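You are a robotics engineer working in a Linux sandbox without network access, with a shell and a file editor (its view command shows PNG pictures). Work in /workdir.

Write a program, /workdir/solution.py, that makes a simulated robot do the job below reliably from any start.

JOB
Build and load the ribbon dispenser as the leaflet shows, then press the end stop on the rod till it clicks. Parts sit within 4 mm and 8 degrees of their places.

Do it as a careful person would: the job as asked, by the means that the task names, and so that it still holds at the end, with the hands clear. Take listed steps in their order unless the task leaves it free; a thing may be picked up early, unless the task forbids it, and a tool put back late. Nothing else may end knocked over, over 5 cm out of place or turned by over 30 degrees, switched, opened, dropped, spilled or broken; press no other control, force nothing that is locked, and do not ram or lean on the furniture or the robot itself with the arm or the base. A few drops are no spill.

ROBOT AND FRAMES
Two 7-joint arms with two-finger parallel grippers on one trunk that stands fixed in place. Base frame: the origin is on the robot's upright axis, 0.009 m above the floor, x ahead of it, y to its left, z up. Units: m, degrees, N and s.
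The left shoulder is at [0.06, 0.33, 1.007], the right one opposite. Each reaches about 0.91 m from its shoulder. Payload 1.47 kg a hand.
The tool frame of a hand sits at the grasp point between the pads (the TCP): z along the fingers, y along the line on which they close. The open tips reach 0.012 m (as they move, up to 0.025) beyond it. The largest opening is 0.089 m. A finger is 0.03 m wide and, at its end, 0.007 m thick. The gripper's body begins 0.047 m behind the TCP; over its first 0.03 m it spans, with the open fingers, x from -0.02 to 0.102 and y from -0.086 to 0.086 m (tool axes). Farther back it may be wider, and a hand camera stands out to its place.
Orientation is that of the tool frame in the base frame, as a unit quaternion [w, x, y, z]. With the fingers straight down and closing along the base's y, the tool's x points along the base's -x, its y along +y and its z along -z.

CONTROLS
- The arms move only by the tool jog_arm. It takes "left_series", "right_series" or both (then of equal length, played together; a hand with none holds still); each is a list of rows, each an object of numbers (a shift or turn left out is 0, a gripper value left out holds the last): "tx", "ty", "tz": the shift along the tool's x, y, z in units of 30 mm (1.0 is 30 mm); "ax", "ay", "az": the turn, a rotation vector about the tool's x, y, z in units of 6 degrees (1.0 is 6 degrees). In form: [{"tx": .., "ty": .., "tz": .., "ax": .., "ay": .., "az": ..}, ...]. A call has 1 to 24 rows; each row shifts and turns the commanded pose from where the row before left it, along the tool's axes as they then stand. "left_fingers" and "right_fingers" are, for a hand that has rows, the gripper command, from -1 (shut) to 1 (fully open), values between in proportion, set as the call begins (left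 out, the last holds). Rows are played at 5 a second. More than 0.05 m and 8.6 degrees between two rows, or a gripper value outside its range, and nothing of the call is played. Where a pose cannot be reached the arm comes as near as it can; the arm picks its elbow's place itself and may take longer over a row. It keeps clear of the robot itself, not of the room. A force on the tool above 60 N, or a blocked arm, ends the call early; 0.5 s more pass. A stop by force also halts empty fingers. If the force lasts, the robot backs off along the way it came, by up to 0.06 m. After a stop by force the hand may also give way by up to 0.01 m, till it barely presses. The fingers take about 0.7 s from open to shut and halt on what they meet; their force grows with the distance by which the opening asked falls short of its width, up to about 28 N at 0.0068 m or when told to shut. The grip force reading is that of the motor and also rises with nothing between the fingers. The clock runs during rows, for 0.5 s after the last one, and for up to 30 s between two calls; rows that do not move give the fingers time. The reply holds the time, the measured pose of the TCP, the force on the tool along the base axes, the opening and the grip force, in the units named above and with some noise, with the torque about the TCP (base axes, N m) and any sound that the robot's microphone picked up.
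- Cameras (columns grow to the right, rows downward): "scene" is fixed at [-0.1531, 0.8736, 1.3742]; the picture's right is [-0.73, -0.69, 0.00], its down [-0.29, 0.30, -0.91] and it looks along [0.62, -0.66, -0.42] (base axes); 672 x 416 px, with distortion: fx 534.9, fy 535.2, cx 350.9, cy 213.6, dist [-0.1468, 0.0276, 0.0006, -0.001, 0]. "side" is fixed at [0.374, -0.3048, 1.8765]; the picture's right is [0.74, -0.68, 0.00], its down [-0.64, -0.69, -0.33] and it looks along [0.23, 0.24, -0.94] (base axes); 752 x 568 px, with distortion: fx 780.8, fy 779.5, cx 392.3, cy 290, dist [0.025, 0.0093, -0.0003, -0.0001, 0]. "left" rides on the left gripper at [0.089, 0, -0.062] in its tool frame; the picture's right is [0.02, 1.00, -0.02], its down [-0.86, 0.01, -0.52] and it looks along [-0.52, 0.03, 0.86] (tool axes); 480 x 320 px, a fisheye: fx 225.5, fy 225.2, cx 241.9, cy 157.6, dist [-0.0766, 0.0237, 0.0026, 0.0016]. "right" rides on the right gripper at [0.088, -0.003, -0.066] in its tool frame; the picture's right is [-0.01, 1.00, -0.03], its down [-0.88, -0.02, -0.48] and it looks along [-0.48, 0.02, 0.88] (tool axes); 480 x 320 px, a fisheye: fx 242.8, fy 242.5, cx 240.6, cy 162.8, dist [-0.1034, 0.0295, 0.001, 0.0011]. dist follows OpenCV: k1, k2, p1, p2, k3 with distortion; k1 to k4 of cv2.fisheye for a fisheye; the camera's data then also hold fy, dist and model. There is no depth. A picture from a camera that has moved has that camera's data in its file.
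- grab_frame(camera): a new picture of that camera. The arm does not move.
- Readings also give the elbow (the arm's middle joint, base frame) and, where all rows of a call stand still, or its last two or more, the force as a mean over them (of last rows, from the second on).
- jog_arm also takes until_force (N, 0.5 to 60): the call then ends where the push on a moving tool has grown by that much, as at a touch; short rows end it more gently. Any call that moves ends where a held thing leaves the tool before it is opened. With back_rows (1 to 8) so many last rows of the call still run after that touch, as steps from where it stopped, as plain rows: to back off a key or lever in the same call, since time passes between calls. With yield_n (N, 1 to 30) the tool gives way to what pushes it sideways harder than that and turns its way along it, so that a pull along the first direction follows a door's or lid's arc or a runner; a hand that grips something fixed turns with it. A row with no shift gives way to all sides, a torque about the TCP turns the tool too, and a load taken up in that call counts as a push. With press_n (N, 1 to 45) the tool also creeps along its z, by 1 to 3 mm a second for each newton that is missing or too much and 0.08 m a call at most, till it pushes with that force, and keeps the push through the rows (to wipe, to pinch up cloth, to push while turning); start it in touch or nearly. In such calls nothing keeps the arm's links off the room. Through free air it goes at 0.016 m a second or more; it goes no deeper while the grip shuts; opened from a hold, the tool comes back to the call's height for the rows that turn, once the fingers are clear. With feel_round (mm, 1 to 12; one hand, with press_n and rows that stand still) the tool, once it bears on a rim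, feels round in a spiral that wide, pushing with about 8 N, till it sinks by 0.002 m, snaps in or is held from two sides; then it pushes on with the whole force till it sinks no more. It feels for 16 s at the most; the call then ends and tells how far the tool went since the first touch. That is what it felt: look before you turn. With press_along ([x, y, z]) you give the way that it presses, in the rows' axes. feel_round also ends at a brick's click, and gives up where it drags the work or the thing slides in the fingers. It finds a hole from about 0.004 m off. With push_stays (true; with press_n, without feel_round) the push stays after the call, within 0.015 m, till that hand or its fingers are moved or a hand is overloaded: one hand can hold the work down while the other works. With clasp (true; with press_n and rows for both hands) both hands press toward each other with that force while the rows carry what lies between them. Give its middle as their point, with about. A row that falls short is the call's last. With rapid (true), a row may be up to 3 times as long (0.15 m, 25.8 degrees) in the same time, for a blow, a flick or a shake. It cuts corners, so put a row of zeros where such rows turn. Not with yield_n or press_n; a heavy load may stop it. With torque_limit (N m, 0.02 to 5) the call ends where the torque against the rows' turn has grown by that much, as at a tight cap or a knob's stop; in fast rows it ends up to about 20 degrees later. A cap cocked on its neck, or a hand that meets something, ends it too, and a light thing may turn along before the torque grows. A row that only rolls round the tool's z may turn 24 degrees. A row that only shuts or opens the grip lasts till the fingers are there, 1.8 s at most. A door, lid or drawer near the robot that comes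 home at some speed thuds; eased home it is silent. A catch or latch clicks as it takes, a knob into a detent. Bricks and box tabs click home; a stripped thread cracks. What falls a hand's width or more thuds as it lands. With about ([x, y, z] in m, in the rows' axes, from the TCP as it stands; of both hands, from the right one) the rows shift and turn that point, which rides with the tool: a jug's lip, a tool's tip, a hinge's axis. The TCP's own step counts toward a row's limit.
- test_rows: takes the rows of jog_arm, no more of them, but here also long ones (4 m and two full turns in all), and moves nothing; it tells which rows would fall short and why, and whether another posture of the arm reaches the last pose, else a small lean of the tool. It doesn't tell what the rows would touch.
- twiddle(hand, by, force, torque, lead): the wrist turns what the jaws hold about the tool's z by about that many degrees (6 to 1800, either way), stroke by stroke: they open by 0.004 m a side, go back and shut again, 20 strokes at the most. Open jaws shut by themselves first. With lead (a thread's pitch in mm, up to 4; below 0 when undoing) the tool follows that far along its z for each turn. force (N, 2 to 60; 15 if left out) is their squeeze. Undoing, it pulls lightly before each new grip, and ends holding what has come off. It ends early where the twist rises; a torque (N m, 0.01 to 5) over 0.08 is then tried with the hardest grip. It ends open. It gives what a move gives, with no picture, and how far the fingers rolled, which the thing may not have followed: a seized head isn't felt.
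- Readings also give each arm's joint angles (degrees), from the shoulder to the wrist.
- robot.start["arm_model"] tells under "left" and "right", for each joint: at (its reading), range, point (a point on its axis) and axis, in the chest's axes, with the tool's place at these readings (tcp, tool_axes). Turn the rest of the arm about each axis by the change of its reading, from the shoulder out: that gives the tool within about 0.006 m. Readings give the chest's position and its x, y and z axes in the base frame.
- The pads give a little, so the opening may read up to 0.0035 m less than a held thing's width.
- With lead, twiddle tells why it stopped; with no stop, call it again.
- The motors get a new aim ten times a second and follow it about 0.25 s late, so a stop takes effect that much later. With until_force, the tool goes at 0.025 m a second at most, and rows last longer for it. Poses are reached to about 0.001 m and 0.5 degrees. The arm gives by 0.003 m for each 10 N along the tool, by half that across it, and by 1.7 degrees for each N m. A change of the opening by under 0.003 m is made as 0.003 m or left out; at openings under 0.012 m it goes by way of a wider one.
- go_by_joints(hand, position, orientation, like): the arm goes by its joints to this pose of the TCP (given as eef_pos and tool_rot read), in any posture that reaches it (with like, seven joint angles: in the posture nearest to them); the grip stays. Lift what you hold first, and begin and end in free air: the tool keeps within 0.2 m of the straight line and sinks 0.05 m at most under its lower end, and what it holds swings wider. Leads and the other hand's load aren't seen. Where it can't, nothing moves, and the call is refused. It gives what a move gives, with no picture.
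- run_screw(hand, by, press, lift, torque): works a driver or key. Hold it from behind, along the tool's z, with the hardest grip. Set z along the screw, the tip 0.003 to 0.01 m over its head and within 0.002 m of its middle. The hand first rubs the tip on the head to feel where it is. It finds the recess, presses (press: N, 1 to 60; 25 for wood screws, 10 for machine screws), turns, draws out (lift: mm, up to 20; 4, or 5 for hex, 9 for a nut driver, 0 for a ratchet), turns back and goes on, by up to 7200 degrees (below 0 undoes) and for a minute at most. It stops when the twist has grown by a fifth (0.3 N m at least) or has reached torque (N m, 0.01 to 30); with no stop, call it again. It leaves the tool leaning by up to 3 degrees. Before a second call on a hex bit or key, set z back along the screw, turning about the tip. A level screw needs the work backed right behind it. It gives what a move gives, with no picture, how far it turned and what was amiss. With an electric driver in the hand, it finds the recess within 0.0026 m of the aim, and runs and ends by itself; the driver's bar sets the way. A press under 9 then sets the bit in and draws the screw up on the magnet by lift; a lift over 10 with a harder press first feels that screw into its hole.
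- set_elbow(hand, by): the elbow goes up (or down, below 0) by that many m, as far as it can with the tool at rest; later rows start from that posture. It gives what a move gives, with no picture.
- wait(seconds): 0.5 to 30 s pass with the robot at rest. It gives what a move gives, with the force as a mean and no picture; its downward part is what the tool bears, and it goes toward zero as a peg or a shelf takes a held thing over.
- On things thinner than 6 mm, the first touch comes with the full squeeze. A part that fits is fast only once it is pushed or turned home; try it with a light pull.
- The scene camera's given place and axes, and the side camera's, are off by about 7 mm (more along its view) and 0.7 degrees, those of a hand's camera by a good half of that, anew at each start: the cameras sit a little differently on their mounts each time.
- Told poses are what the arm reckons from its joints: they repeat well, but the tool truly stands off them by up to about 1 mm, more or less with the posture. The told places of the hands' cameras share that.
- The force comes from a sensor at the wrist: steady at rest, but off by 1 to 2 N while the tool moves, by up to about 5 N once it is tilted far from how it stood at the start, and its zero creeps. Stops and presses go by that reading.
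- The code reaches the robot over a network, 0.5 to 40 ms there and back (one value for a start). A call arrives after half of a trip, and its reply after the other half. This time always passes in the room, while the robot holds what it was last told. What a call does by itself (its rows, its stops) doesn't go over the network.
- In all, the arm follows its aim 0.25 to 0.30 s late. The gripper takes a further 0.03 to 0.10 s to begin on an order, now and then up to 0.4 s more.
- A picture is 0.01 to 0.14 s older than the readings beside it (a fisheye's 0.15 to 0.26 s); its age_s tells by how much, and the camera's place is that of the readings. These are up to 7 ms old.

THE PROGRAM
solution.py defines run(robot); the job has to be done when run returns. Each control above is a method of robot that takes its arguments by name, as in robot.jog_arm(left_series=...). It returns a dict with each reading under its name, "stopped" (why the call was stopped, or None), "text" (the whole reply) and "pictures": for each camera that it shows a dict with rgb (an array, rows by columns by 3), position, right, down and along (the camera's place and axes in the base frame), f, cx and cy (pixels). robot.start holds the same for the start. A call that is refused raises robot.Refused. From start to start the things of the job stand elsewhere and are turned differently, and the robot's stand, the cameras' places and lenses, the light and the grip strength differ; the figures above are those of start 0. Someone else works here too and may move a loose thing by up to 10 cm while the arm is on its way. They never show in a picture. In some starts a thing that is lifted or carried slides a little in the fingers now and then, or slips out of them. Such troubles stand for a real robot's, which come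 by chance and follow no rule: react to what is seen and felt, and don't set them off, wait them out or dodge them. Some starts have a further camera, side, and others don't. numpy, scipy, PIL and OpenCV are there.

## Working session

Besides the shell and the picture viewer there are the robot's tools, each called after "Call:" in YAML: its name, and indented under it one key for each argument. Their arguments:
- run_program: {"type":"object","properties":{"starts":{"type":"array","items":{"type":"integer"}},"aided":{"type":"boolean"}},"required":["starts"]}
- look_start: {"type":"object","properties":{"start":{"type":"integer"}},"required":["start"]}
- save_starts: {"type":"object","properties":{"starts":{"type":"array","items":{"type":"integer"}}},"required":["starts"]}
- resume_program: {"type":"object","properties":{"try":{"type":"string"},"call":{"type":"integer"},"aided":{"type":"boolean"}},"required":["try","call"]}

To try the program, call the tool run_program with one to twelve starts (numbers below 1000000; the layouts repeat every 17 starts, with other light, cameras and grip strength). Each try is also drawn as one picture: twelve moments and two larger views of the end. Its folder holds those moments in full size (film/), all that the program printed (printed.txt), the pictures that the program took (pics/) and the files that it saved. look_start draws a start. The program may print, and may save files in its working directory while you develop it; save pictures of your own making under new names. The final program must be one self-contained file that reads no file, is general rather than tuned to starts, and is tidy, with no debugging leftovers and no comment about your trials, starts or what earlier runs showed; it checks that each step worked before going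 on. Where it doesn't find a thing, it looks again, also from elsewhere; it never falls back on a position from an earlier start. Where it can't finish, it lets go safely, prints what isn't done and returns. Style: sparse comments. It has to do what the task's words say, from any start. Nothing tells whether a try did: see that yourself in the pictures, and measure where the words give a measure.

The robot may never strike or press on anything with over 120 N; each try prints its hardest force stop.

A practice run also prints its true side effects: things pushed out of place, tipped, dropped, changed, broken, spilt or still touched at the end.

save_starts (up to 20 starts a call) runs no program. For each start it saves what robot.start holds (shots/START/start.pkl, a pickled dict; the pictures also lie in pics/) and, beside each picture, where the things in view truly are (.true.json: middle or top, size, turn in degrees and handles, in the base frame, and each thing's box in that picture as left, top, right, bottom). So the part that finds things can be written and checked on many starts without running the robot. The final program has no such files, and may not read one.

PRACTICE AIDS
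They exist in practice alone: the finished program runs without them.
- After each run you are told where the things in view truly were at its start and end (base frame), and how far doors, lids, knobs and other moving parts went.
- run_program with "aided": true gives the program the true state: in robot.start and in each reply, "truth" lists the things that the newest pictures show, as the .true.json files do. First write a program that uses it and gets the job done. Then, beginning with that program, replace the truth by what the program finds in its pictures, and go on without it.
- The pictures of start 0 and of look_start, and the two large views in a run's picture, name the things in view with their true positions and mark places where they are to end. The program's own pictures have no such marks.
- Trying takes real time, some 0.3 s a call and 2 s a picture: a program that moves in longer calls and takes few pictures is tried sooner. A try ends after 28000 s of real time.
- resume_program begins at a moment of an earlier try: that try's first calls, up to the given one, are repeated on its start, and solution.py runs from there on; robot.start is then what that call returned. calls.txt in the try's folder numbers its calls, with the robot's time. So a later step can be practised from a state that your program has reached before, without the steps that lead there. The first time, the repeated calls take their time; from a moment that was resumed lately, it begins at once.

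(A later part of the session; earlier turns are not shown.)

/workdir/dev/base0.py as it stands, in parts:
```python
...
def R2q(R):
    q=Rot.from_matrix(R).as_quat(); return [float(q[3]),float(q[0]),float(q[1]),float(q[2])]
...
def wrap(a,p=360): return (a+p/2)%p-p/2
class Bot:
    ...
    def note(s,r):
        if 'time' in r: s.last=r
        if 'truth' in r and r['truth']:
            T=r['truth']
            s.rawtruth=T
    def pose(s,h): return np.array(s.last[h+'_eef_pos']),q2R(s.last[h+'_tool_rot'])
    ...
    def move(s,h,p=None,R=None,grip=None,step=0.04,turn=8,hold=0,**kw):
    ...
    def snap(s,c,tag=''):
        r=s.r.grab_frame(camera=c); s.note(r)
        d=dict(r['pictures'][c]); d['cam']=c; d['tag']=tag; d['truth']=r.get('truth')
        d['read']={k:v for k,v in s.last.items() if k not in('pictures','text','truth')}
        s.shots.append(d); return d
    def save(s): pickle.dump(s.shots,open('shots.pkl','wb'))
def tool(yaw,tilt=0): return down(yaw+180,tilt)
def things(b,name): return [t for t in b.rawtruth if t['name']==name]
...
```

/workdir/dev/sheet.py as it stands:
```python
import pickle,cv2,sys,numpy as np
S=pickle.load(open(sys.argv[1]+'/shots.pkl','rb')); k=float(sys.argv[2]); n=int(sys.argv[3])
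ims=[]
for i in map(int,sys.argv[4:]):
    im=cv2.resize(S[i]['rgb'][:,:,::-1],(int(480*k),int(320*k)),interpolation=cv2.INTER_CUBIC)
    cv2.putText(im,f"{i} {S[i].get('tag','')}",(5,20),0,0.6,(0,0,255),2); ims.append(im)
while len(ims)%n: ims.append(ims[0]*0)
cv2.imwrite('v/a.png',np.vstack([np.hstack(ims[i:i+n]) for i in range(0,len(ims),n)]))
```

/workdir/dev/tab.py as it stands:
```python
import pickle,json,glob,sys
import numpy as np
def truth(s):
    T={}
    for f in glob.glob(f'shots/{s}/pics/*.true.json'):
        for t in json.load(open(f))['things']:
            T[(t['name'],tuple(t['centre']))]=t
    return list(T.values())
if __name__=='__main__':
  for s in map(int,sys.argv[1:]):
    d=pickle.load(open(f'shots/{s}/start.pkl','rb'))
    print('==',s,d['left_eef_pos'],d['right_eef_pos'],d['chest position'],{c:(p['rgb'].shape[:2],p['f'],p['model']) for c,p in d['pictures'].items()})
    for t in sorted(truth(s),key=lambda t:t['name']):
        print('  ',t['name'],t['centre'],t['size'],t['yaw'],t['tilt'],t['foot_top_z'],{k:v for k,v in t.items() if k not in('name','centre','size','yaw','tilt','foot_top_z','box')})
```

View /workdir/v/b.png

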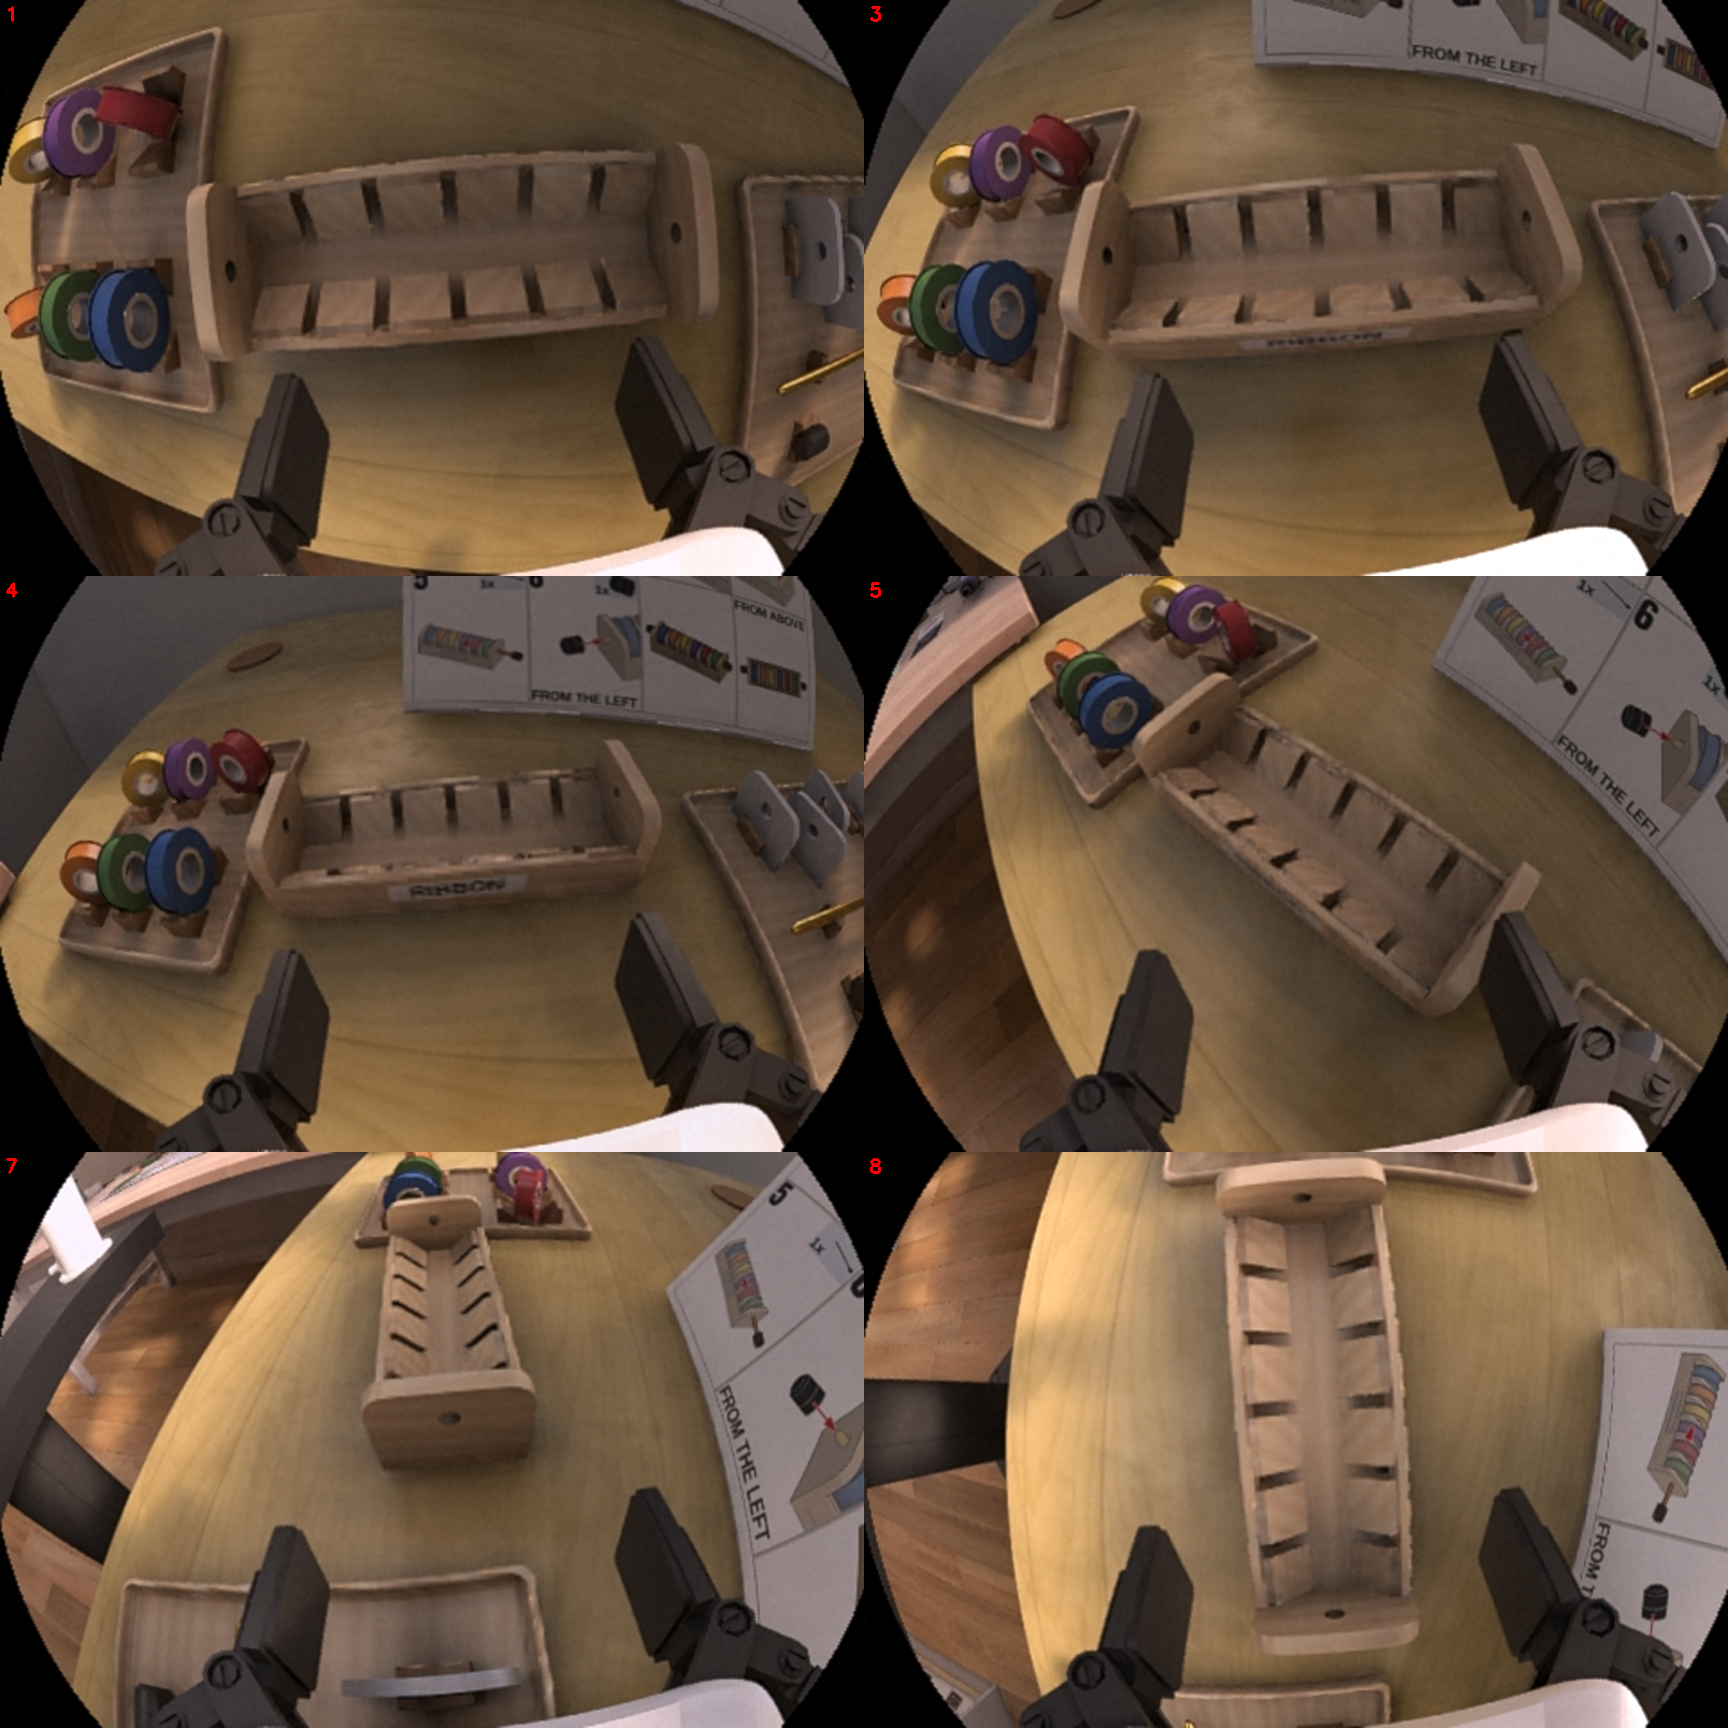

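View /workdir/v/c.png

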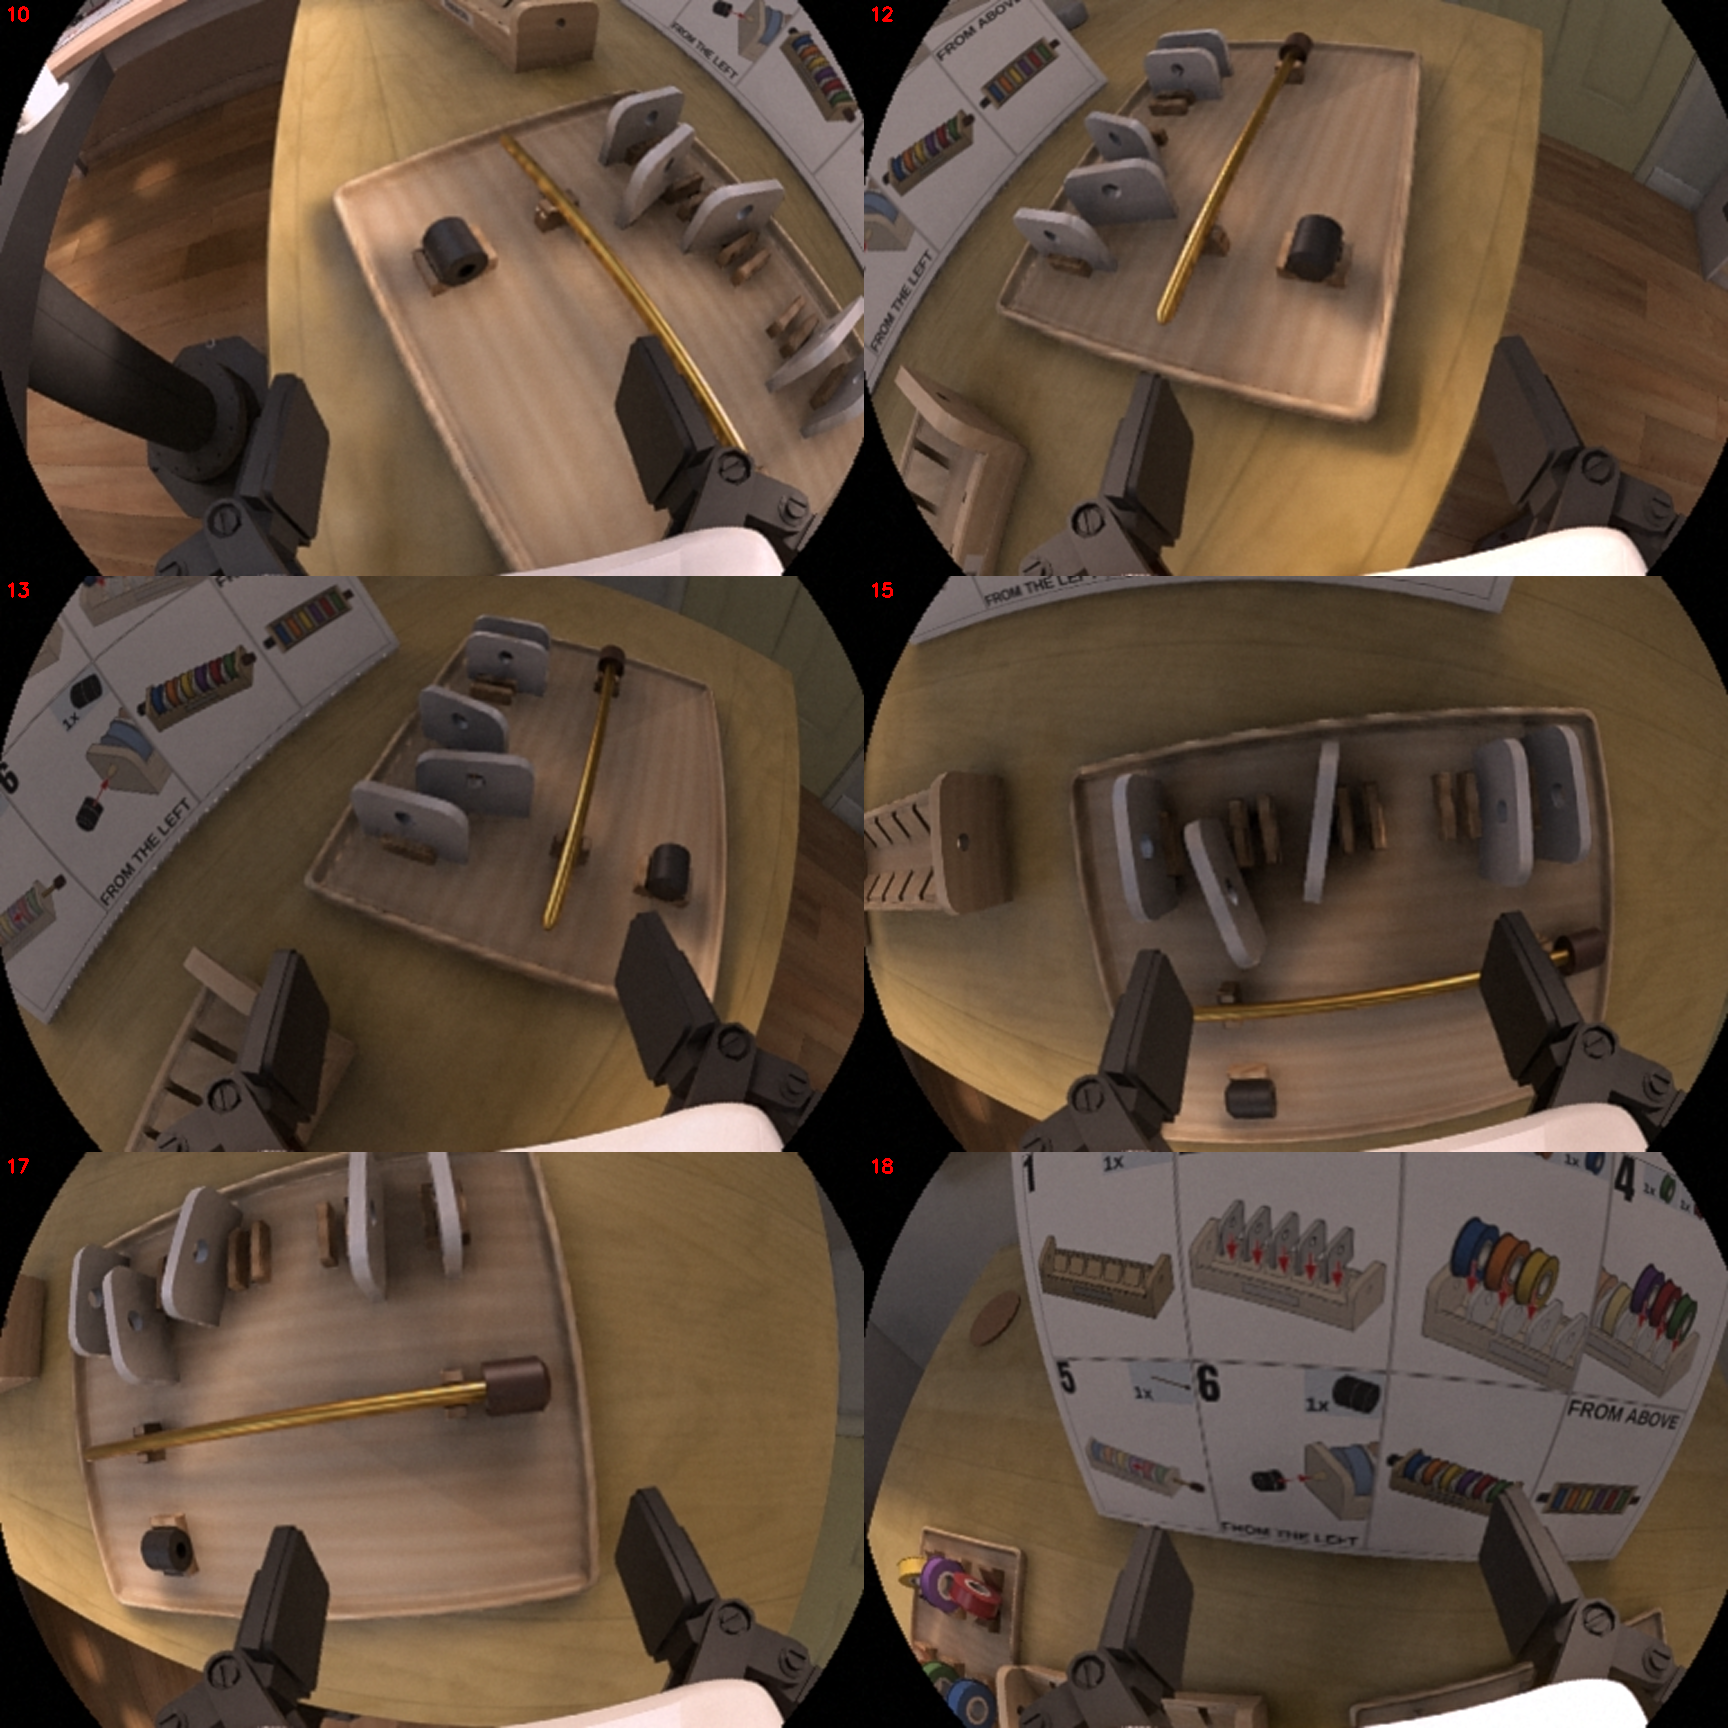

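View /workdir/v/a.png

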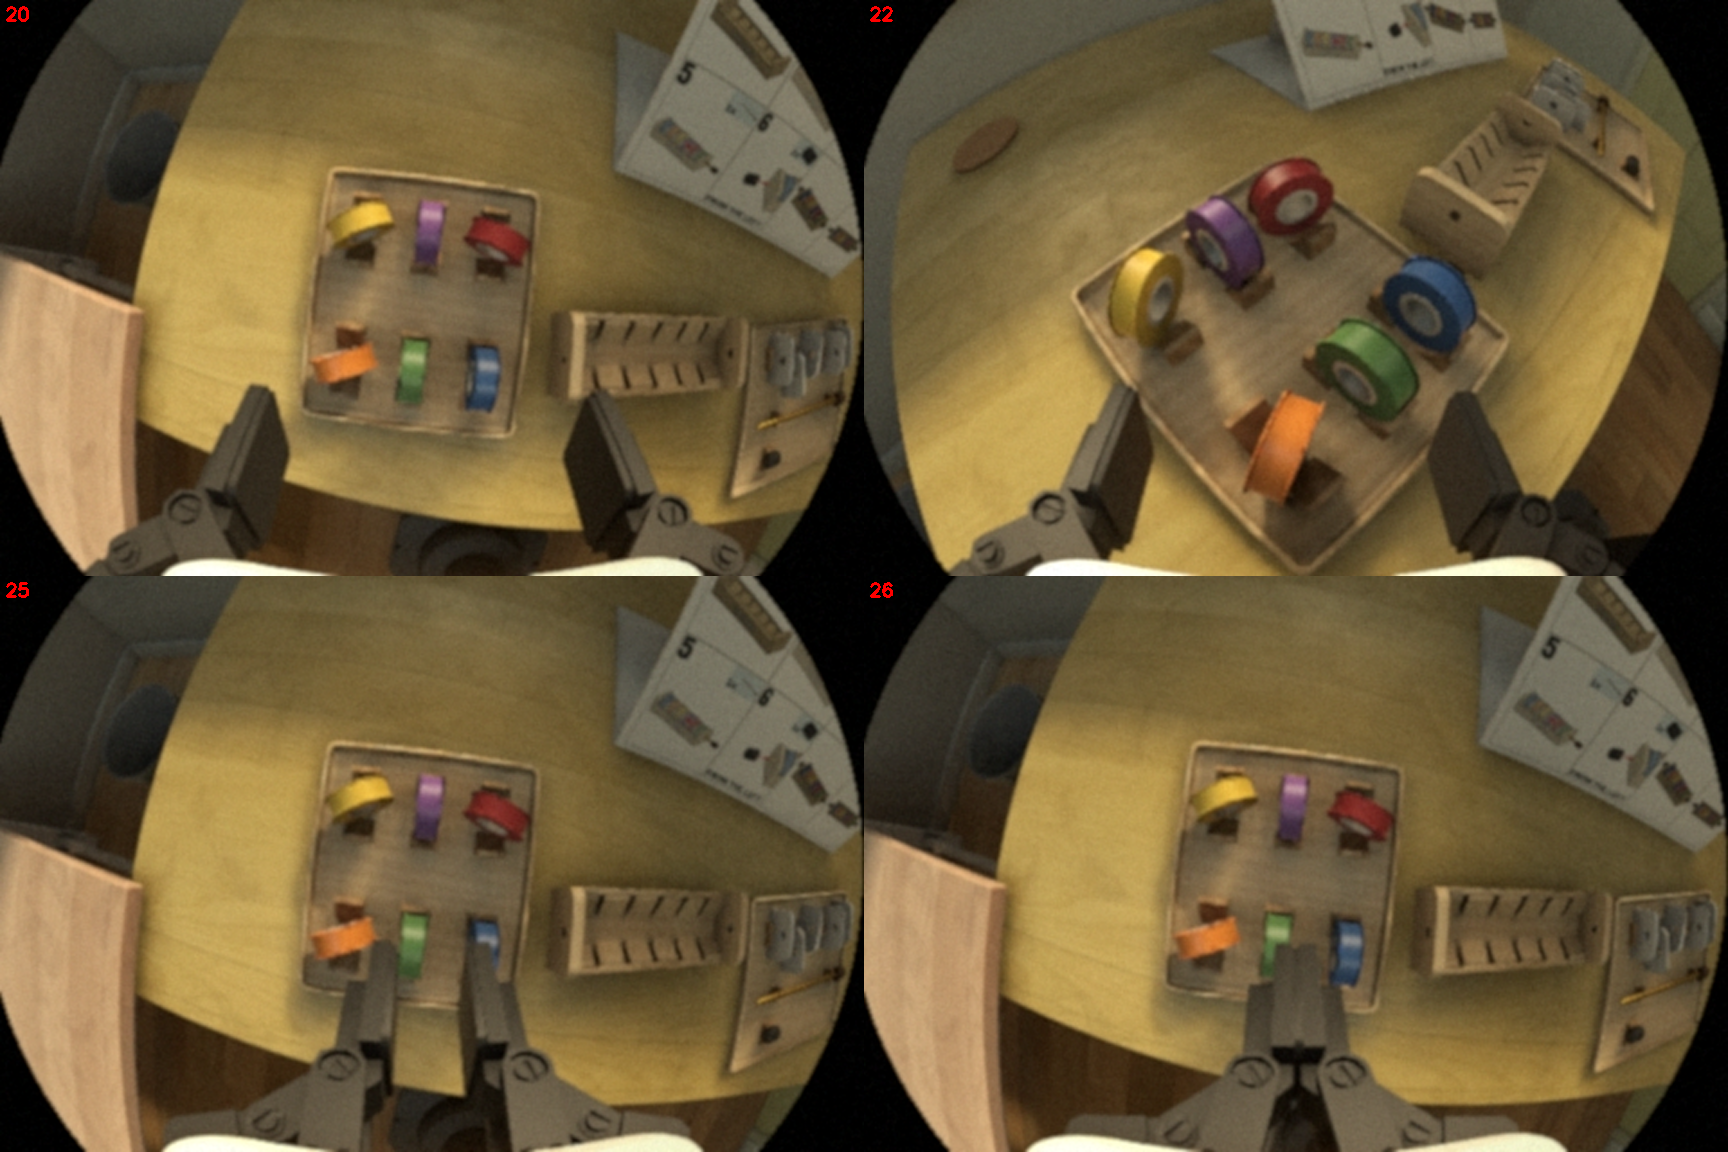

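```bash
cd /workdir
cat >> dev/base0.py <<'E'
def rz(a):
    c,s=np.cos(a),np.sin(a);o=np.zeros_like(c)
    return np.stack([c,-s,o,s,c,o,o,o,o+1],-1).reshape(np.shape(a)+(3,3))
def ry(a):
    c,s=np.cos(a),np.sin(a);o=np.zeros_like(c)
    return np.stack([c,o,s,o,o+1,o,-s,o,c],-1).reshape(np.shape(a)+(3,3))
def ik(h,p,R):
    sg=-1 if h=='left' else 1
    S=np.array([0.06,-0.33*sg,1.007]);U=np.array([0.053,0,0.293]);F=np.array([-0.078,0,0.3425]);H=np.array([-0.076,0,0.247])
    a7=np.radians(np.arange(-170,171,2.))
    R6=R@rz(-a7-np.pi); v=p-R6@H-S
    u,f=np.linalg.norm(U),np.linalg.norm(F)
    c=((v**2).sum(1)-u*u-f*f)/(2*u*f)
    q4=np.arccos(np.clip(c,-1,1))+np.arctan2(U[0],U[2])-np.arctan2(F[0],F[2])
    v4=ry(-q4)@U+F; v6=np.einsum('nji,nj->ni',R6,v)
    s5=-v6[:,1]/v4[:,0]; a5=np.arcsin(np.clip(s5,-1,1))
    q6=np.arctan2(np.cos(a5)*v4[:,0],v4[:,2])-np.arctan2(v6[:,0],v6[:,2]); q6=(q6+np.pi)%(2*np.pi)-np.pi
    R3=R6@ry(-q6)@rz(-a5)@ry(-q4)
    a1=np.arctan2(R3[:,1,2],R3[:,0,2]);q2=np.arccos(R3[:,2,2]);a3=np.arctan2(R3[:,2,1],-R3[:,2,0])
    q=np.degrees(np.c_[a1*sg,q2,a3*sg,q4,a5*sg,q6,a7*sg])
    fl=abs(q[:,2])>100
    q[fl,0]=wrap(q[fl,0]+180);q[fl,1]*=-1;q[fl,2]=wrap(q[fl,2]+180)
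    ok=(c<0.99)&(abs(s5)<0.98)&(q[:,5]>-88)&(abs(q[:,1])<110)
    if not ok.any(): return None
    cost=np.where(ok,R3[:,2,1]**2+0.3*a5**2+np.maximum(c-0.6,0)**2*5,1e9)
    return q[np.argmin(cost)]
def goj(b,h,p,R):
    q=ik(h,np.array(p),R); t=b.last['time']
    r=b.r.go_by_joints(hand=h,position=[float(x) for x in p],orientation=R2q(R),like=[float(x) for x in q]); b.note(r)
    print('goj',q.round(0),np.round(r[h+'_joint angles']),err(b,h,p,R),round(r['time']-t,1),r['stopped'])
def err(b,h,p,R): return ((b.pose(h)[0]-p)*1000).round(1),np.degrees(Rot.from_matrix(R.T@b.pose(h)[1]).as_rotvec()).round(2)
STD=('stopped','text','time','pictures','truth','chest position','chest axes')
def extra(r): return {k:v for k,v in r.items() if k not in STD and not k.startswith(('left_','right_')) and 'joints allow' not in k}
def st(b,h,tag=''):
    r=b.last; print(tag,r['time'],r[h+'_eef_pos'],'F',r[h+'_contact_force'],'T',r[h+'_torque'],'w',r[h+'_gripper_width'],r[h+'_grasp_force'],r['stopped'],extra(r))
E
cat > dev/p1.py <<'E'
def run(robot):
    b=Bot(robot)
    t=things(b,'dispenser base')[0]; c=np.array(t['centre']); zt=t['foot_top_z'][0]
    h='right'
    try:
        for p,R in (([0.5,-0.3,0.95],tool(0,30)),([0.65,-0.05,0.9],tool(0,30)),([0.55,-0.05,0.85],tool(90,0))):
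            goj(b,h,p,R)
        p=np.array(p)
        for i in range(4): b.note(robot.wait(seconds=0.5)); print('wait',err(b,h,p,R),b.last[h+'_contact_force'])
        for i in range(3): b.move(h); print('zero',err(b,h,p,R))
        for i in range(3): b.move(h,p,R); print('corr',err(b,h,p,R))
        for i in range(5): b.note(robot.jog_arm(right_series=[{'tx':0.01}])); print('step',err(b,h,p,R))
        for i in range(3):
            d=b.snap(h); print(d['position'],d['along'],d['right'],b.last[h+'_eef_pos'])
        for g in (0.089,0.07,0.05,0.03,0.015,0.0):
            b.move(h,[0.55,-0.05,zt+0.035],R,grip=g,hold=3)
            b.move(h,[0.55,-0.05,zt],R,step=0.002,until_force=3); st(b,h,f'touch {g}')
            b.note(robot.wait(seconds=0.5)); st(b,h,'   ')
        b.move(h,[0.55,-0.05,zt+0.12],R,grip=0.089)
        R=tool(t['yaw']+180,0)
        b.move(h,[c[0],c[1],zt+0.1],R); b.move(h,[c[0],c[1],zt+0.025],R,until_force=5); st(b,h)
        b.move(h,grip=0,hold=4); st(b,h)
        b.move(h,[c[0],c[1],zt+0.045],R,hold=3);st(b,h); b.snap(h)
        R=tool(t['yaw']+180+50,0)
        b.move(h,[0.6,c[1],zt+0.045],R,step=0.02);st(b,h)
        b.move(h,[0.6,c[1],zt+0.02],R,step=0.003,until_force=4);st(b,h)
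        b.move(h,grip=0.089,hold=4); st(b,h)
        b.move(h,[0.6,c[1],zt+0.15],R); b.snap(h)
    finally: b.save()
E
cat dev/base0.py dev/p1.py > solution.py
```

```text
(no output)
```

Call:
run_program:
  starts: [14]
  aided: true

```text
start 14: the program ran to its end; ended at 66 s after 50 calls; force stops 0; side effects: none; picture: runs/005_start14/film.png
truly, at the start (base frame, m): dispenser base middle [0.687, -0.045, 0.75], turned -91.0 degrees; blue ribbon reel middle [0.672, 0.118, 0.754], turned 179.0 degrees; orange ribbon reel middle [0.682, 0.224, 0.753], turned -76.0 degrees; yellow ribbon reel middle [0.788, 0.213, 0.754], turned -84.0 degrees; purple ribbon reel middle [0.783, 0.161, 0.754], turned 179.0 degrees; red ribbon reel middle [0.778, 0.108, 0.753], turned -119.0 degrees; green ribbon reel middle [0.677, 0.171, 0.754], turned 179.0 degrees; divider middle [0.67, -0.247, 0.748], turned 91.0 degrees; divider middle [0.649, -0.28, 0.748], turned 105.0 degrees; divider middle [0.671, -0.319, 0.748], turned 77.0 degrees; divider middle [0.669, -0.395, 0.748], turned 88.0 degrees; divider middle [0.674, -0.424, 0.748], turned 91.0 degrees; dispenser rod middle [0.595, -0.338, 0.743], turned -11.0 degrees; end stop middle [0.54, -0.272, 0.74], turned -179.0 degrees; divider tray middle [0.61, -0.337, 0.732], turned -89.0 degrees; note card middle [0.455, 0.838, 0.762], turned -7.0 degrees
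truly, at the end (base frame, m): dispenser base middle [0.601, -0.044, 0.75], turned -41.0 degrees; blue ribbon reel middle [0.672, 0.118, 0.754], turned 179.0 degrees; orange ribbon reel middle [0.682, 0.224, 0.753], turned -76.0 degrees; yellow ribbon reel middle [0.788, 0.213, 0.754], turned -84.0 degrees; purple ribbon reel middle [0.783, 0.161, 0.754], turned 179.0 degrees; red ribbon reel middle [0.778, 0.108, 0.753], turned -119.0 degrees; green ribbon reel middle [0.677, 0.171, 0.754], turned 179.0 degrees; divider middle [0.67, -0.247, 0.748], turned 91.0 degrees; divider middle [0.649, -0.28, 0.748], turned 105.0 degrees; divider middle [0.671, -0.319, 0.748], turned 77.0 degrees; divider middle [0.669, -0.395, 0.748], turned 88.0 degrees; divider middle [0.674, -0.424, 0.748], turned 91.0 degrees; dispenser rod middle [0.595, -0.338, 0.743], turned -11.0 degrees; end stop middle [0.54, -0.272, 0.74], turned -179.0 degrees; reel tray middle [0.73, 0.166, 0.733], turned -96.0 degrees; divider tray middle [0.61, -0.337, 0.732], turned -89.0 degrees
, 0.747] F [-0.1, -0.1, 0.4] T [0.01, 0.01, 0.0] w 0.0301 0.0 None {}
stopped stopped in row 7 (right hand): the force on the tool changed by as much as was asked; the commanded pose now lies on the row's line, as far along as the tool got
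touch 0.015 44.1 [0.5501, -0.0505, 0.7474] F [-0.1, -0.2, 0.6] T [0.02, 0.01, -0.01] w 0.0148 0.0 stopped in row 7 (right hand): the force on the tool changed by as much as was asked; the commanded pose now lies on the row's line, as far along as the tool got {'stopped in row 7 (right hand)': "the force on the tool changed by as much as was asked; the commanded pose now lies on the row's line, as far along as the tool got"}
    45.1 [0.5503, -0.0505, 0.7475] F [0.0, 0.0, 0.2] T [0.01, 0.0, 0.0] w 0.0148 0.1 None {}
stopped stopped in row 7 (right hand): the force on the tool changed by as much as was asked; the commanded pose now lies on the row's line, as far along as the tool got
touch 0.0 48.5 [0.5493, -0.0499, 0.7464] F [0.1, 0.0, 0.5] T [0.0, 0.01, 0.0] w 0.0 22.5 stopped in row 7 (right hand): the force on the tool changed by as much as was asked; the commanded pose now lies on the row's line, as far along as the tool got {'stopped in row 7 (right hand)': "the force on the tool changed by as much as was asked; the commanded pose now lies on the row's line, as far along as the tool got"}
    49.5 [0.5493, -0.0499, 0.7464] F [0.0, -0.1, 0.4] T [0.02, 0.02, -0.01] w 0.0 23.0 None {}
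 55.7 [0.6871, -0.0452, 0.7472] F [-0.1, 0.0, 0.3] T [0.0, -0.02, 0.0] w 0.0884 0.1 None {}
 57.5 [0.687, -0.0452, 0.7474] F [0.3, 0.0, 0.2] T [0.08, 0.01, -0.01] w 0.0716 27.4 None {}
 58.8 [0.6862, -0.045, 0.7661] F [0.0, -0.1, -1.9] T [0.02, 0.0, 0.0] w 0.0716 27.7 None {}
 60.8 [0.6004, -0.0452, 0.7676] F [-0.2, 0.0, -2.0] T [-0.01, -0.02, 0.0] w 0.0716 27.9 None {}
stopped stopped in row 9 (right hand): the force on the tool changed by as much as was asked; the commanded pose now lies on the row's line, as far along as the tool got
 63.3 [0.6007, -0.0444, 0.7478] F [0.0, 0.1, -1.7] T [0.0, -0.01, -0.01] w 0.0716 27.9 stopped in row 9 (right hand): the force on the tool changed by as much as was asked; the commanded pose now lies on the row's line, as far along as the tool got {'stopped in row 9 (right hand)': "the force on the tool changed by as much as was asked; the commanded pose now lies on the row's line, as far along as the tool got"}
 65.0 [0.6007, -0.0444, 0.7478] F [-0.1, 0.0, 0.1] T [0.01, -0.02, -0.01] w 0.0887 0.1 None {}
```

```bash
cd /workdir; head -34 runs/005_start14/printed.txt | sed 's/array//g'
```

```text
goj [ -1. -21.   5. 153.  -2.  18.   6.] [  0. -20.   4. 153.  -2.  18.   6.] (([ 0.4, -0.2,  0.1]), ([0.08, 0.02, 0.14])) 3.7 None
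goj [ 48.  26. -23. 107. -12.  23.  40.] [ 48.  26. -22. 107. -13.  23.  41.] (([ 0. ,  0.5, -0.2]), ([-0.11,  0.13, -0.03])) 1.9 None
goj [ 29.  25.   1. 104.  -0.  51. -60.] [ 28.  25.   2. 104.  -1.  51. -60.] (([-0.2,  0.1, -0.3]), ([-0.08,  0.24, -0.08])) 2.7 None
wait (([ 0. ,  0.1, -0.3]), ([-0.08,  0.24, -0.  ])) [0.1, 0.0, 0.1]
wait (([ 0. ,  0.1, -0.2]), ([-0.08,  0.24, -0.  ])) [0.0, 0.0, 0.1]
wait (([ 0. ,  0.1, -0.3]), ([-0.08,  0.24, -0.  ])) [0.0, 0.1, 0.0]
wait (([ 0. ,  0.1, -0.3]), ([-0.08,  0.24, -0.  ])) [0.0, 0.0, 0.1]
zero (([ 0. ,  0. , -0.3]), ([-0.08,  0.24, -0.  ]))
zero (([ 0. ,  0.1, -0.3]), ([-0.08,  0.24, -0.  ]))
zero (([ 0. ,  0.1, -0.2]), ([-0.08,  0.24, -0.  ]))
corr (([0.4, 0.2, 0.1]), ([-0.  , -0.49, -0.  ]))
corr (([-0.6,  0.3, -0.5]), ([ 0.08,  0.41, -0.  ]))
corr (([ 0.1, -0.9,  1. ]), ([-0.32,  0.  , -0.  ]))
step (([ 0. , -0.8,  0.8]), ([-0.16,  0.  , -0.  ]))
step (([0.2, 0.6, 0.7]), ([-0.16,  0.  , -0.  ]))
step (([0.2, 0.5, 0.7]), ([-0.16,  0.  , -0.  ]))
step (([0.2, 0.5, 0.7]), ([-0.16,  0.  , -0.  ]))
step (([0.2, 0.5, 0.7]), ([-0.16,  0.  , -0.  ]))
[0.5461 0.0382 0.9176] [-0.0326 -0.555  -0.8312] [ 0.994  -0.1053  0.0314] [0.5502, -0.0495, 0.8507]
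[0.5461 0.0382 0.9176] [-0.0326 -0.555  -0.8313] [ 0.994  -0.1053  0.0314] [0.5502, -0.0495, 0.8507]
[0.5461 0.0382 0.9176] [-0.0326 -0.555  -0.8313] [ 0.994  -0.1053  0.0314] [0.5502, -0.0495, 0.8507]
stopped stopped in row 14 (right hand): the force on the tool changed by as much as was asked; the commanded pose now lies on the row's line, as far along as the tool got
touch 0.089 26.0 [0.5498, -0.05, 0.7345] F [0.2, 0.1, 0.5] T [-0.01, 0.01, -0.01] w 0.0887 0.0 stopped in row 14 (right hand): the force on the tool changed by as much as was asked; the commanded pose now lies on the row's line, as far along as the tool got {'stopped in row 14 (right hand)': "the force on the tool changed by as much as was asked; the commanded pose now lies on the row's line, as far along as the tool got"}
    27.0 [0.5498, -0.05, 0.7345] F [0.0, 0.1, 0.2] T [-0.01, -0.02, 0.0] w 0.0887 0.0 None {}
stopped stopped in row 11 (right hand): the force on the tool changed by as much as was asked; the commanded pose now lies on the row's line, as far along as the tool got
touch 0.07 31.0 [0.5504, -0.0499, 0.7411] F [0.3, 0.1, 0.5] T [0.0, 0.01, 0.01] w 0.07 0.1 stopped in row 11 (right hand): the force on the tool changed by as much as was asked; the commanded pose now lies on the row's line, as far along as the tool got {'stopped in row 11 (right hand)': "the force on the tool changed by as much as was asked; the commanded pose now lies on the row's line, as far along as the tool got"}
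    32.0 [0.5502, -0.05, 0.7412] F [0.1, -0.2, 0.4] T [0.02, 0.01, 0.0] w 0.07 0.0 None {}
stopped stopped in row 8 (right hand): the force on the tool changed by as much as was asked; the commanded pose now lies on the row's line, as far along as the tool got
touch 0.05 35.5 [0.5498, -0.0499, 0.7449] F [0.2, 0.1, 0.8] T [0.0, 0.02, -0.01] w 0.05 0.1 stopped in row 8 (right hand): the force on the tool changed by as much as was asked; the commanded pose now lies on the row's line, as far along as the tool got {'stopped in row 8 (right hand)': "the force on the tool changed by as much as was asked; the commanded pose now lies on the row's line, as far along as the tool got"}
    36.6 [0.5497, -0.0499, 0.7449] F [-0.1, 0.0, 0.4] T [-0.01, 0.0, 0.0] w 0.05 0.0 None {}
stopped stopped in row 7 (right hand): the force on the tool changed by as much as was asked; the commanded pose now lies on the row's line, as far along as the tool got
touch 0.03 39.8 [0.5499, -0.0498, 0.747] F [0.1, -0.1, 0.5] T [0.02, 0.01, 0.0] w 0.0301 0.1 stopped in row 7 (right hand): the force on the tool changed by as much as was asked; the commanded pose now lies on the row's line, as far along as the tool got {'stopped in row 7 (right hand)': "the force on the tool changed by as much as was asked; the commanded pose now lies on the row's line, as far along as the tool got"}
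    40.9 [0.5499, -0.0498, 0.747] F [-0.1, -0.1, 0.4] T [0.01, 0.01, 0.0] w 0.0301 0.0 None {}
stopped stopped in row 7 (right hand): the force on the tool changed by as much as was asked; the commanded pose now lies on the row's line, as far along as the tool got
```

```bash
cd /workdir
cat > dev/cam0.py <<'E'
import numpy as np,cv2,pickle
from scipy.spatial.transform import Rotation as Rot
from scipy.optimize import least_squares
np.set_printoptions(precision=4,suppress=True,linewidth=160)
def q2R(q): return Rot.from_quat([q[1],q[2],q[3],q[0]]).as_matrix()
class Shot:
    def __init__(s,d,corr):
        s.d=d; s.rgb=d['rgb']; s.p0=np.array(d['position']); u,_,vt=np.linalg.svd(np.c_[d['right'],d['down'],d['along']]); s.R0=u@vt
        s.f=np.array([d['f'],d['fy']]); s.c=np.array([d['cx'],d['cy']]); s.k=np.array(d['dist']); s.corr=corr
    @property
    def p(s): return s.p0+s.R0@s.corr[:3]
    @property
    def R(s): return s.R0@Rot.from_rotvec(s.corr[3:6]).as_matrix()
    def dist(s,t):
        t2=t*t;k=s.k; return t*(1+t2*(k[0]+t2*(k[1]+t2*(k[2]+t2*k[3]))))
    def proj(s,P):
        X=(np.asarray(P)-s.p)@s.R; r=np.hypot(X[...,0],X[...,1])+1e-12
        return X[...,:2]*(s.dist(np.arctan2(r,X[...,2]))/r)[...,None]*s.f*(1+s.corr[6])+s.c+s.corr[7:9]
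    def ray(s,uv):
        m=(np.asarray(uv,float)-s.c-s.corr[7:9])/s.f/(1+s.corr[6]); r=np.linalg.norm(m,axis=-1)+1e-12
        tt=np.linspace(0,1.6,800); t=np.interp(r,s.dist(tt),tt)
        return np.concatenate([m*(np.sin(t)/r)[...,None],np.cos(t)[...,None]],-1)@s.R.T
def tri(obs):
    A=0;b=0
    for s,uv in obs:
        d=s.ray(uv); M=np.eye(3)-np.outer(d,d); A=A+M; b=b+M@s.p
    P=np.linalg.solve(A,b); return P,[np.linalg.norm(s.proj(P)-uv).round(1) for s,uv in obs]
E
cat > dev/ba0.py <<'E'
from cam0 import *
import itertools,time
D=pickle.load(open('runs/004_start14/shots.pkl','rb'))
corr=np.zeros(9); S=[Shot(d,corr) for d in D[:20]]
sift=cv2.SIFT_create(contrastThreshold=0.015,enable_precise_upscale=True)
F=[]
for s in S:
    g=cv2.cvtColor(s.rgb,cv2.COLOR_RGB2GRAY); k,de=sift.detectAndCompute(g,None); F.append((np.array([x.pt for x in k]),de))
print([len(f[0]) for f in F])
def epi(a,b,ua,ub):
    da,db=a.ray(ua),b.ray(ub); t=b.p-a.p; n=np.cross(da,db); nn=(n**2).sum(1)
    la=(np.cross(t,db)*n).sum(1)/nn; lb=(np.cross(t,da)*n).sum(1)/nn
    e=(n@t)/np.sqrt((np.cross(t,da)**2).sum(1)+(np.cross(t,db)**2).sum(1))*230
    return e,la,lb
M=[]
bf=cv2.BFMatcher()
for i,j in itertools.combinations(range(20),2):
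    m=[(a.queryIdx,a.trainIdx) for a,b in bf.knnMatch(F[i][1],F[j][1],k=2) if a.distance<0.7*b.distance]
    if len(m)<3: continue
    m=np.array(m); ua,ub=F[i][0][m[:,0]],F[j][0][m[:,1]]
    e,la,lb=epi(S[i],S[j],ua,ub); ok=(abs(e)<8)&(la>0.08)&(lb>0.08)&(np.linalg.norm(ua-ub,axis=1)>3)
    if ok.sum()>3: M.append((i,j,ua[ok],ub[ok]))
for n in (6,9):
    def res(x):
        corr[:n]=x; return np.concatenate([epi(S[i],S[j],ua,ub)[0] for i,j,ua,ub in M])
    print('before',np.median(abs(res(np.zeros(n)))))
    r=least_squares(res,np.zeros(n),loss='cauchy',f_scale=0.4,x_scale=[1e-3]*6+[1e-3,1,1][:n-6]); print(len(r.fun),r.x[:3]*1000,np.degrees(r.x[3:6]),r.x[6:],np.median(abs(r.fun)))
    if n==6: np.save('dev/corr14.npy',corr)
E
python3 dev/ba0.py
```

```text
[1038, 805, 798, 862, 950, 946, 930, 925, 798, 860, 854, 563, 759, 859, 861, 685, 869, 614, 1323, 703]
before 1.4523903322359113
1880 [ 3.0719 -4.5464  0.039 ] [-0.1194  0.3236  0.2078] [] 0.5825879535818501
before 1.4523903322359113
1880 [ 3.4065 -4.4743 -0.1485] [-0.2007  1.274   0.3424] [0.0009 3.6642 0.2962] 0.5710283178653938
```

```bash
cd /workdir; cat > dev/meas.py <<'E'
from cam0 import *
D=pickle.load(open('runs/004_start14/shots.pkl','rb'))
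corr=np.load('dev/corr14.npy'); S=[Shot(d,corr) for d in D[:20]]
def rect(s,o,u,v,ur,vr,k=6):
    a=np.arange(ur[0]*k,ur[1]*k)/k/1000; b=np.arange(vr[1]*k,vr[0]*k,-1)/k/1000
    P=o+a[None,:,None]*u+b[:,None,None]*v; m=s.proj(P).astype(np.float32)
    im=cv2.remap(s.rgb[:,:,::-1],m[...,0],m[...,1],cv2.INTER_CUBIC); im=np.clip(im*(235/np.percentile(im,99)),0,255).astype(np.uint8)
    for x in range(-200,200,10):
        for y in range(-200,200,10):
            cv2.circle(im,((x-ur[0])*k,(vr[1]-y)*k),2 if x==0 or y==0 else 1,(255,0,0) if x%50 else (0,0,255),-1)
    return im
def fr(yaw): a=np.radians(yaw); return np.array([np.cos(a),np.sin(a),0]),np.array([-np.sin(a),np.cos(a),0]),np.array([0,0,1.])
if __name__=='__main__':
    o=np.array([0.687,-0.045,0.722]); X,Y,Z=fr(-91)
    r1=rect(S[1],o+0.022*Z,X,Y,(-110,110),(-45,45))
    r2=rect(S[8],o+0.022*Z,X,Y,(-110,110),(-45,45))
    r3=rect(S[4],o-0.0355*Y,X,Z,(-110,110),(-5,60))
    e=rect(S[7],o+0.099*X,Y,Z,(-40,40),(-5,65))
    o=np.array([0.670,-0.247,0.727]); X,Y,Z=fr(91)
    d=rect(S[13],o+0.003*X,Y,Z,(-35,35),(-5,65))
    o=np.array([0.672,0.118,0.754]); X,Y,Z=fr(-96)
    d2=rect(S[2],o+0.0085*X,Y,Z,(-35,35),(-35,35))
    cv2.imwrite('v/a.png',np.vstack([r1,r2,r3,np.hstack([e,d,d2])]))
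E
python3 dev/meas.py
```

```text
(no output)
```

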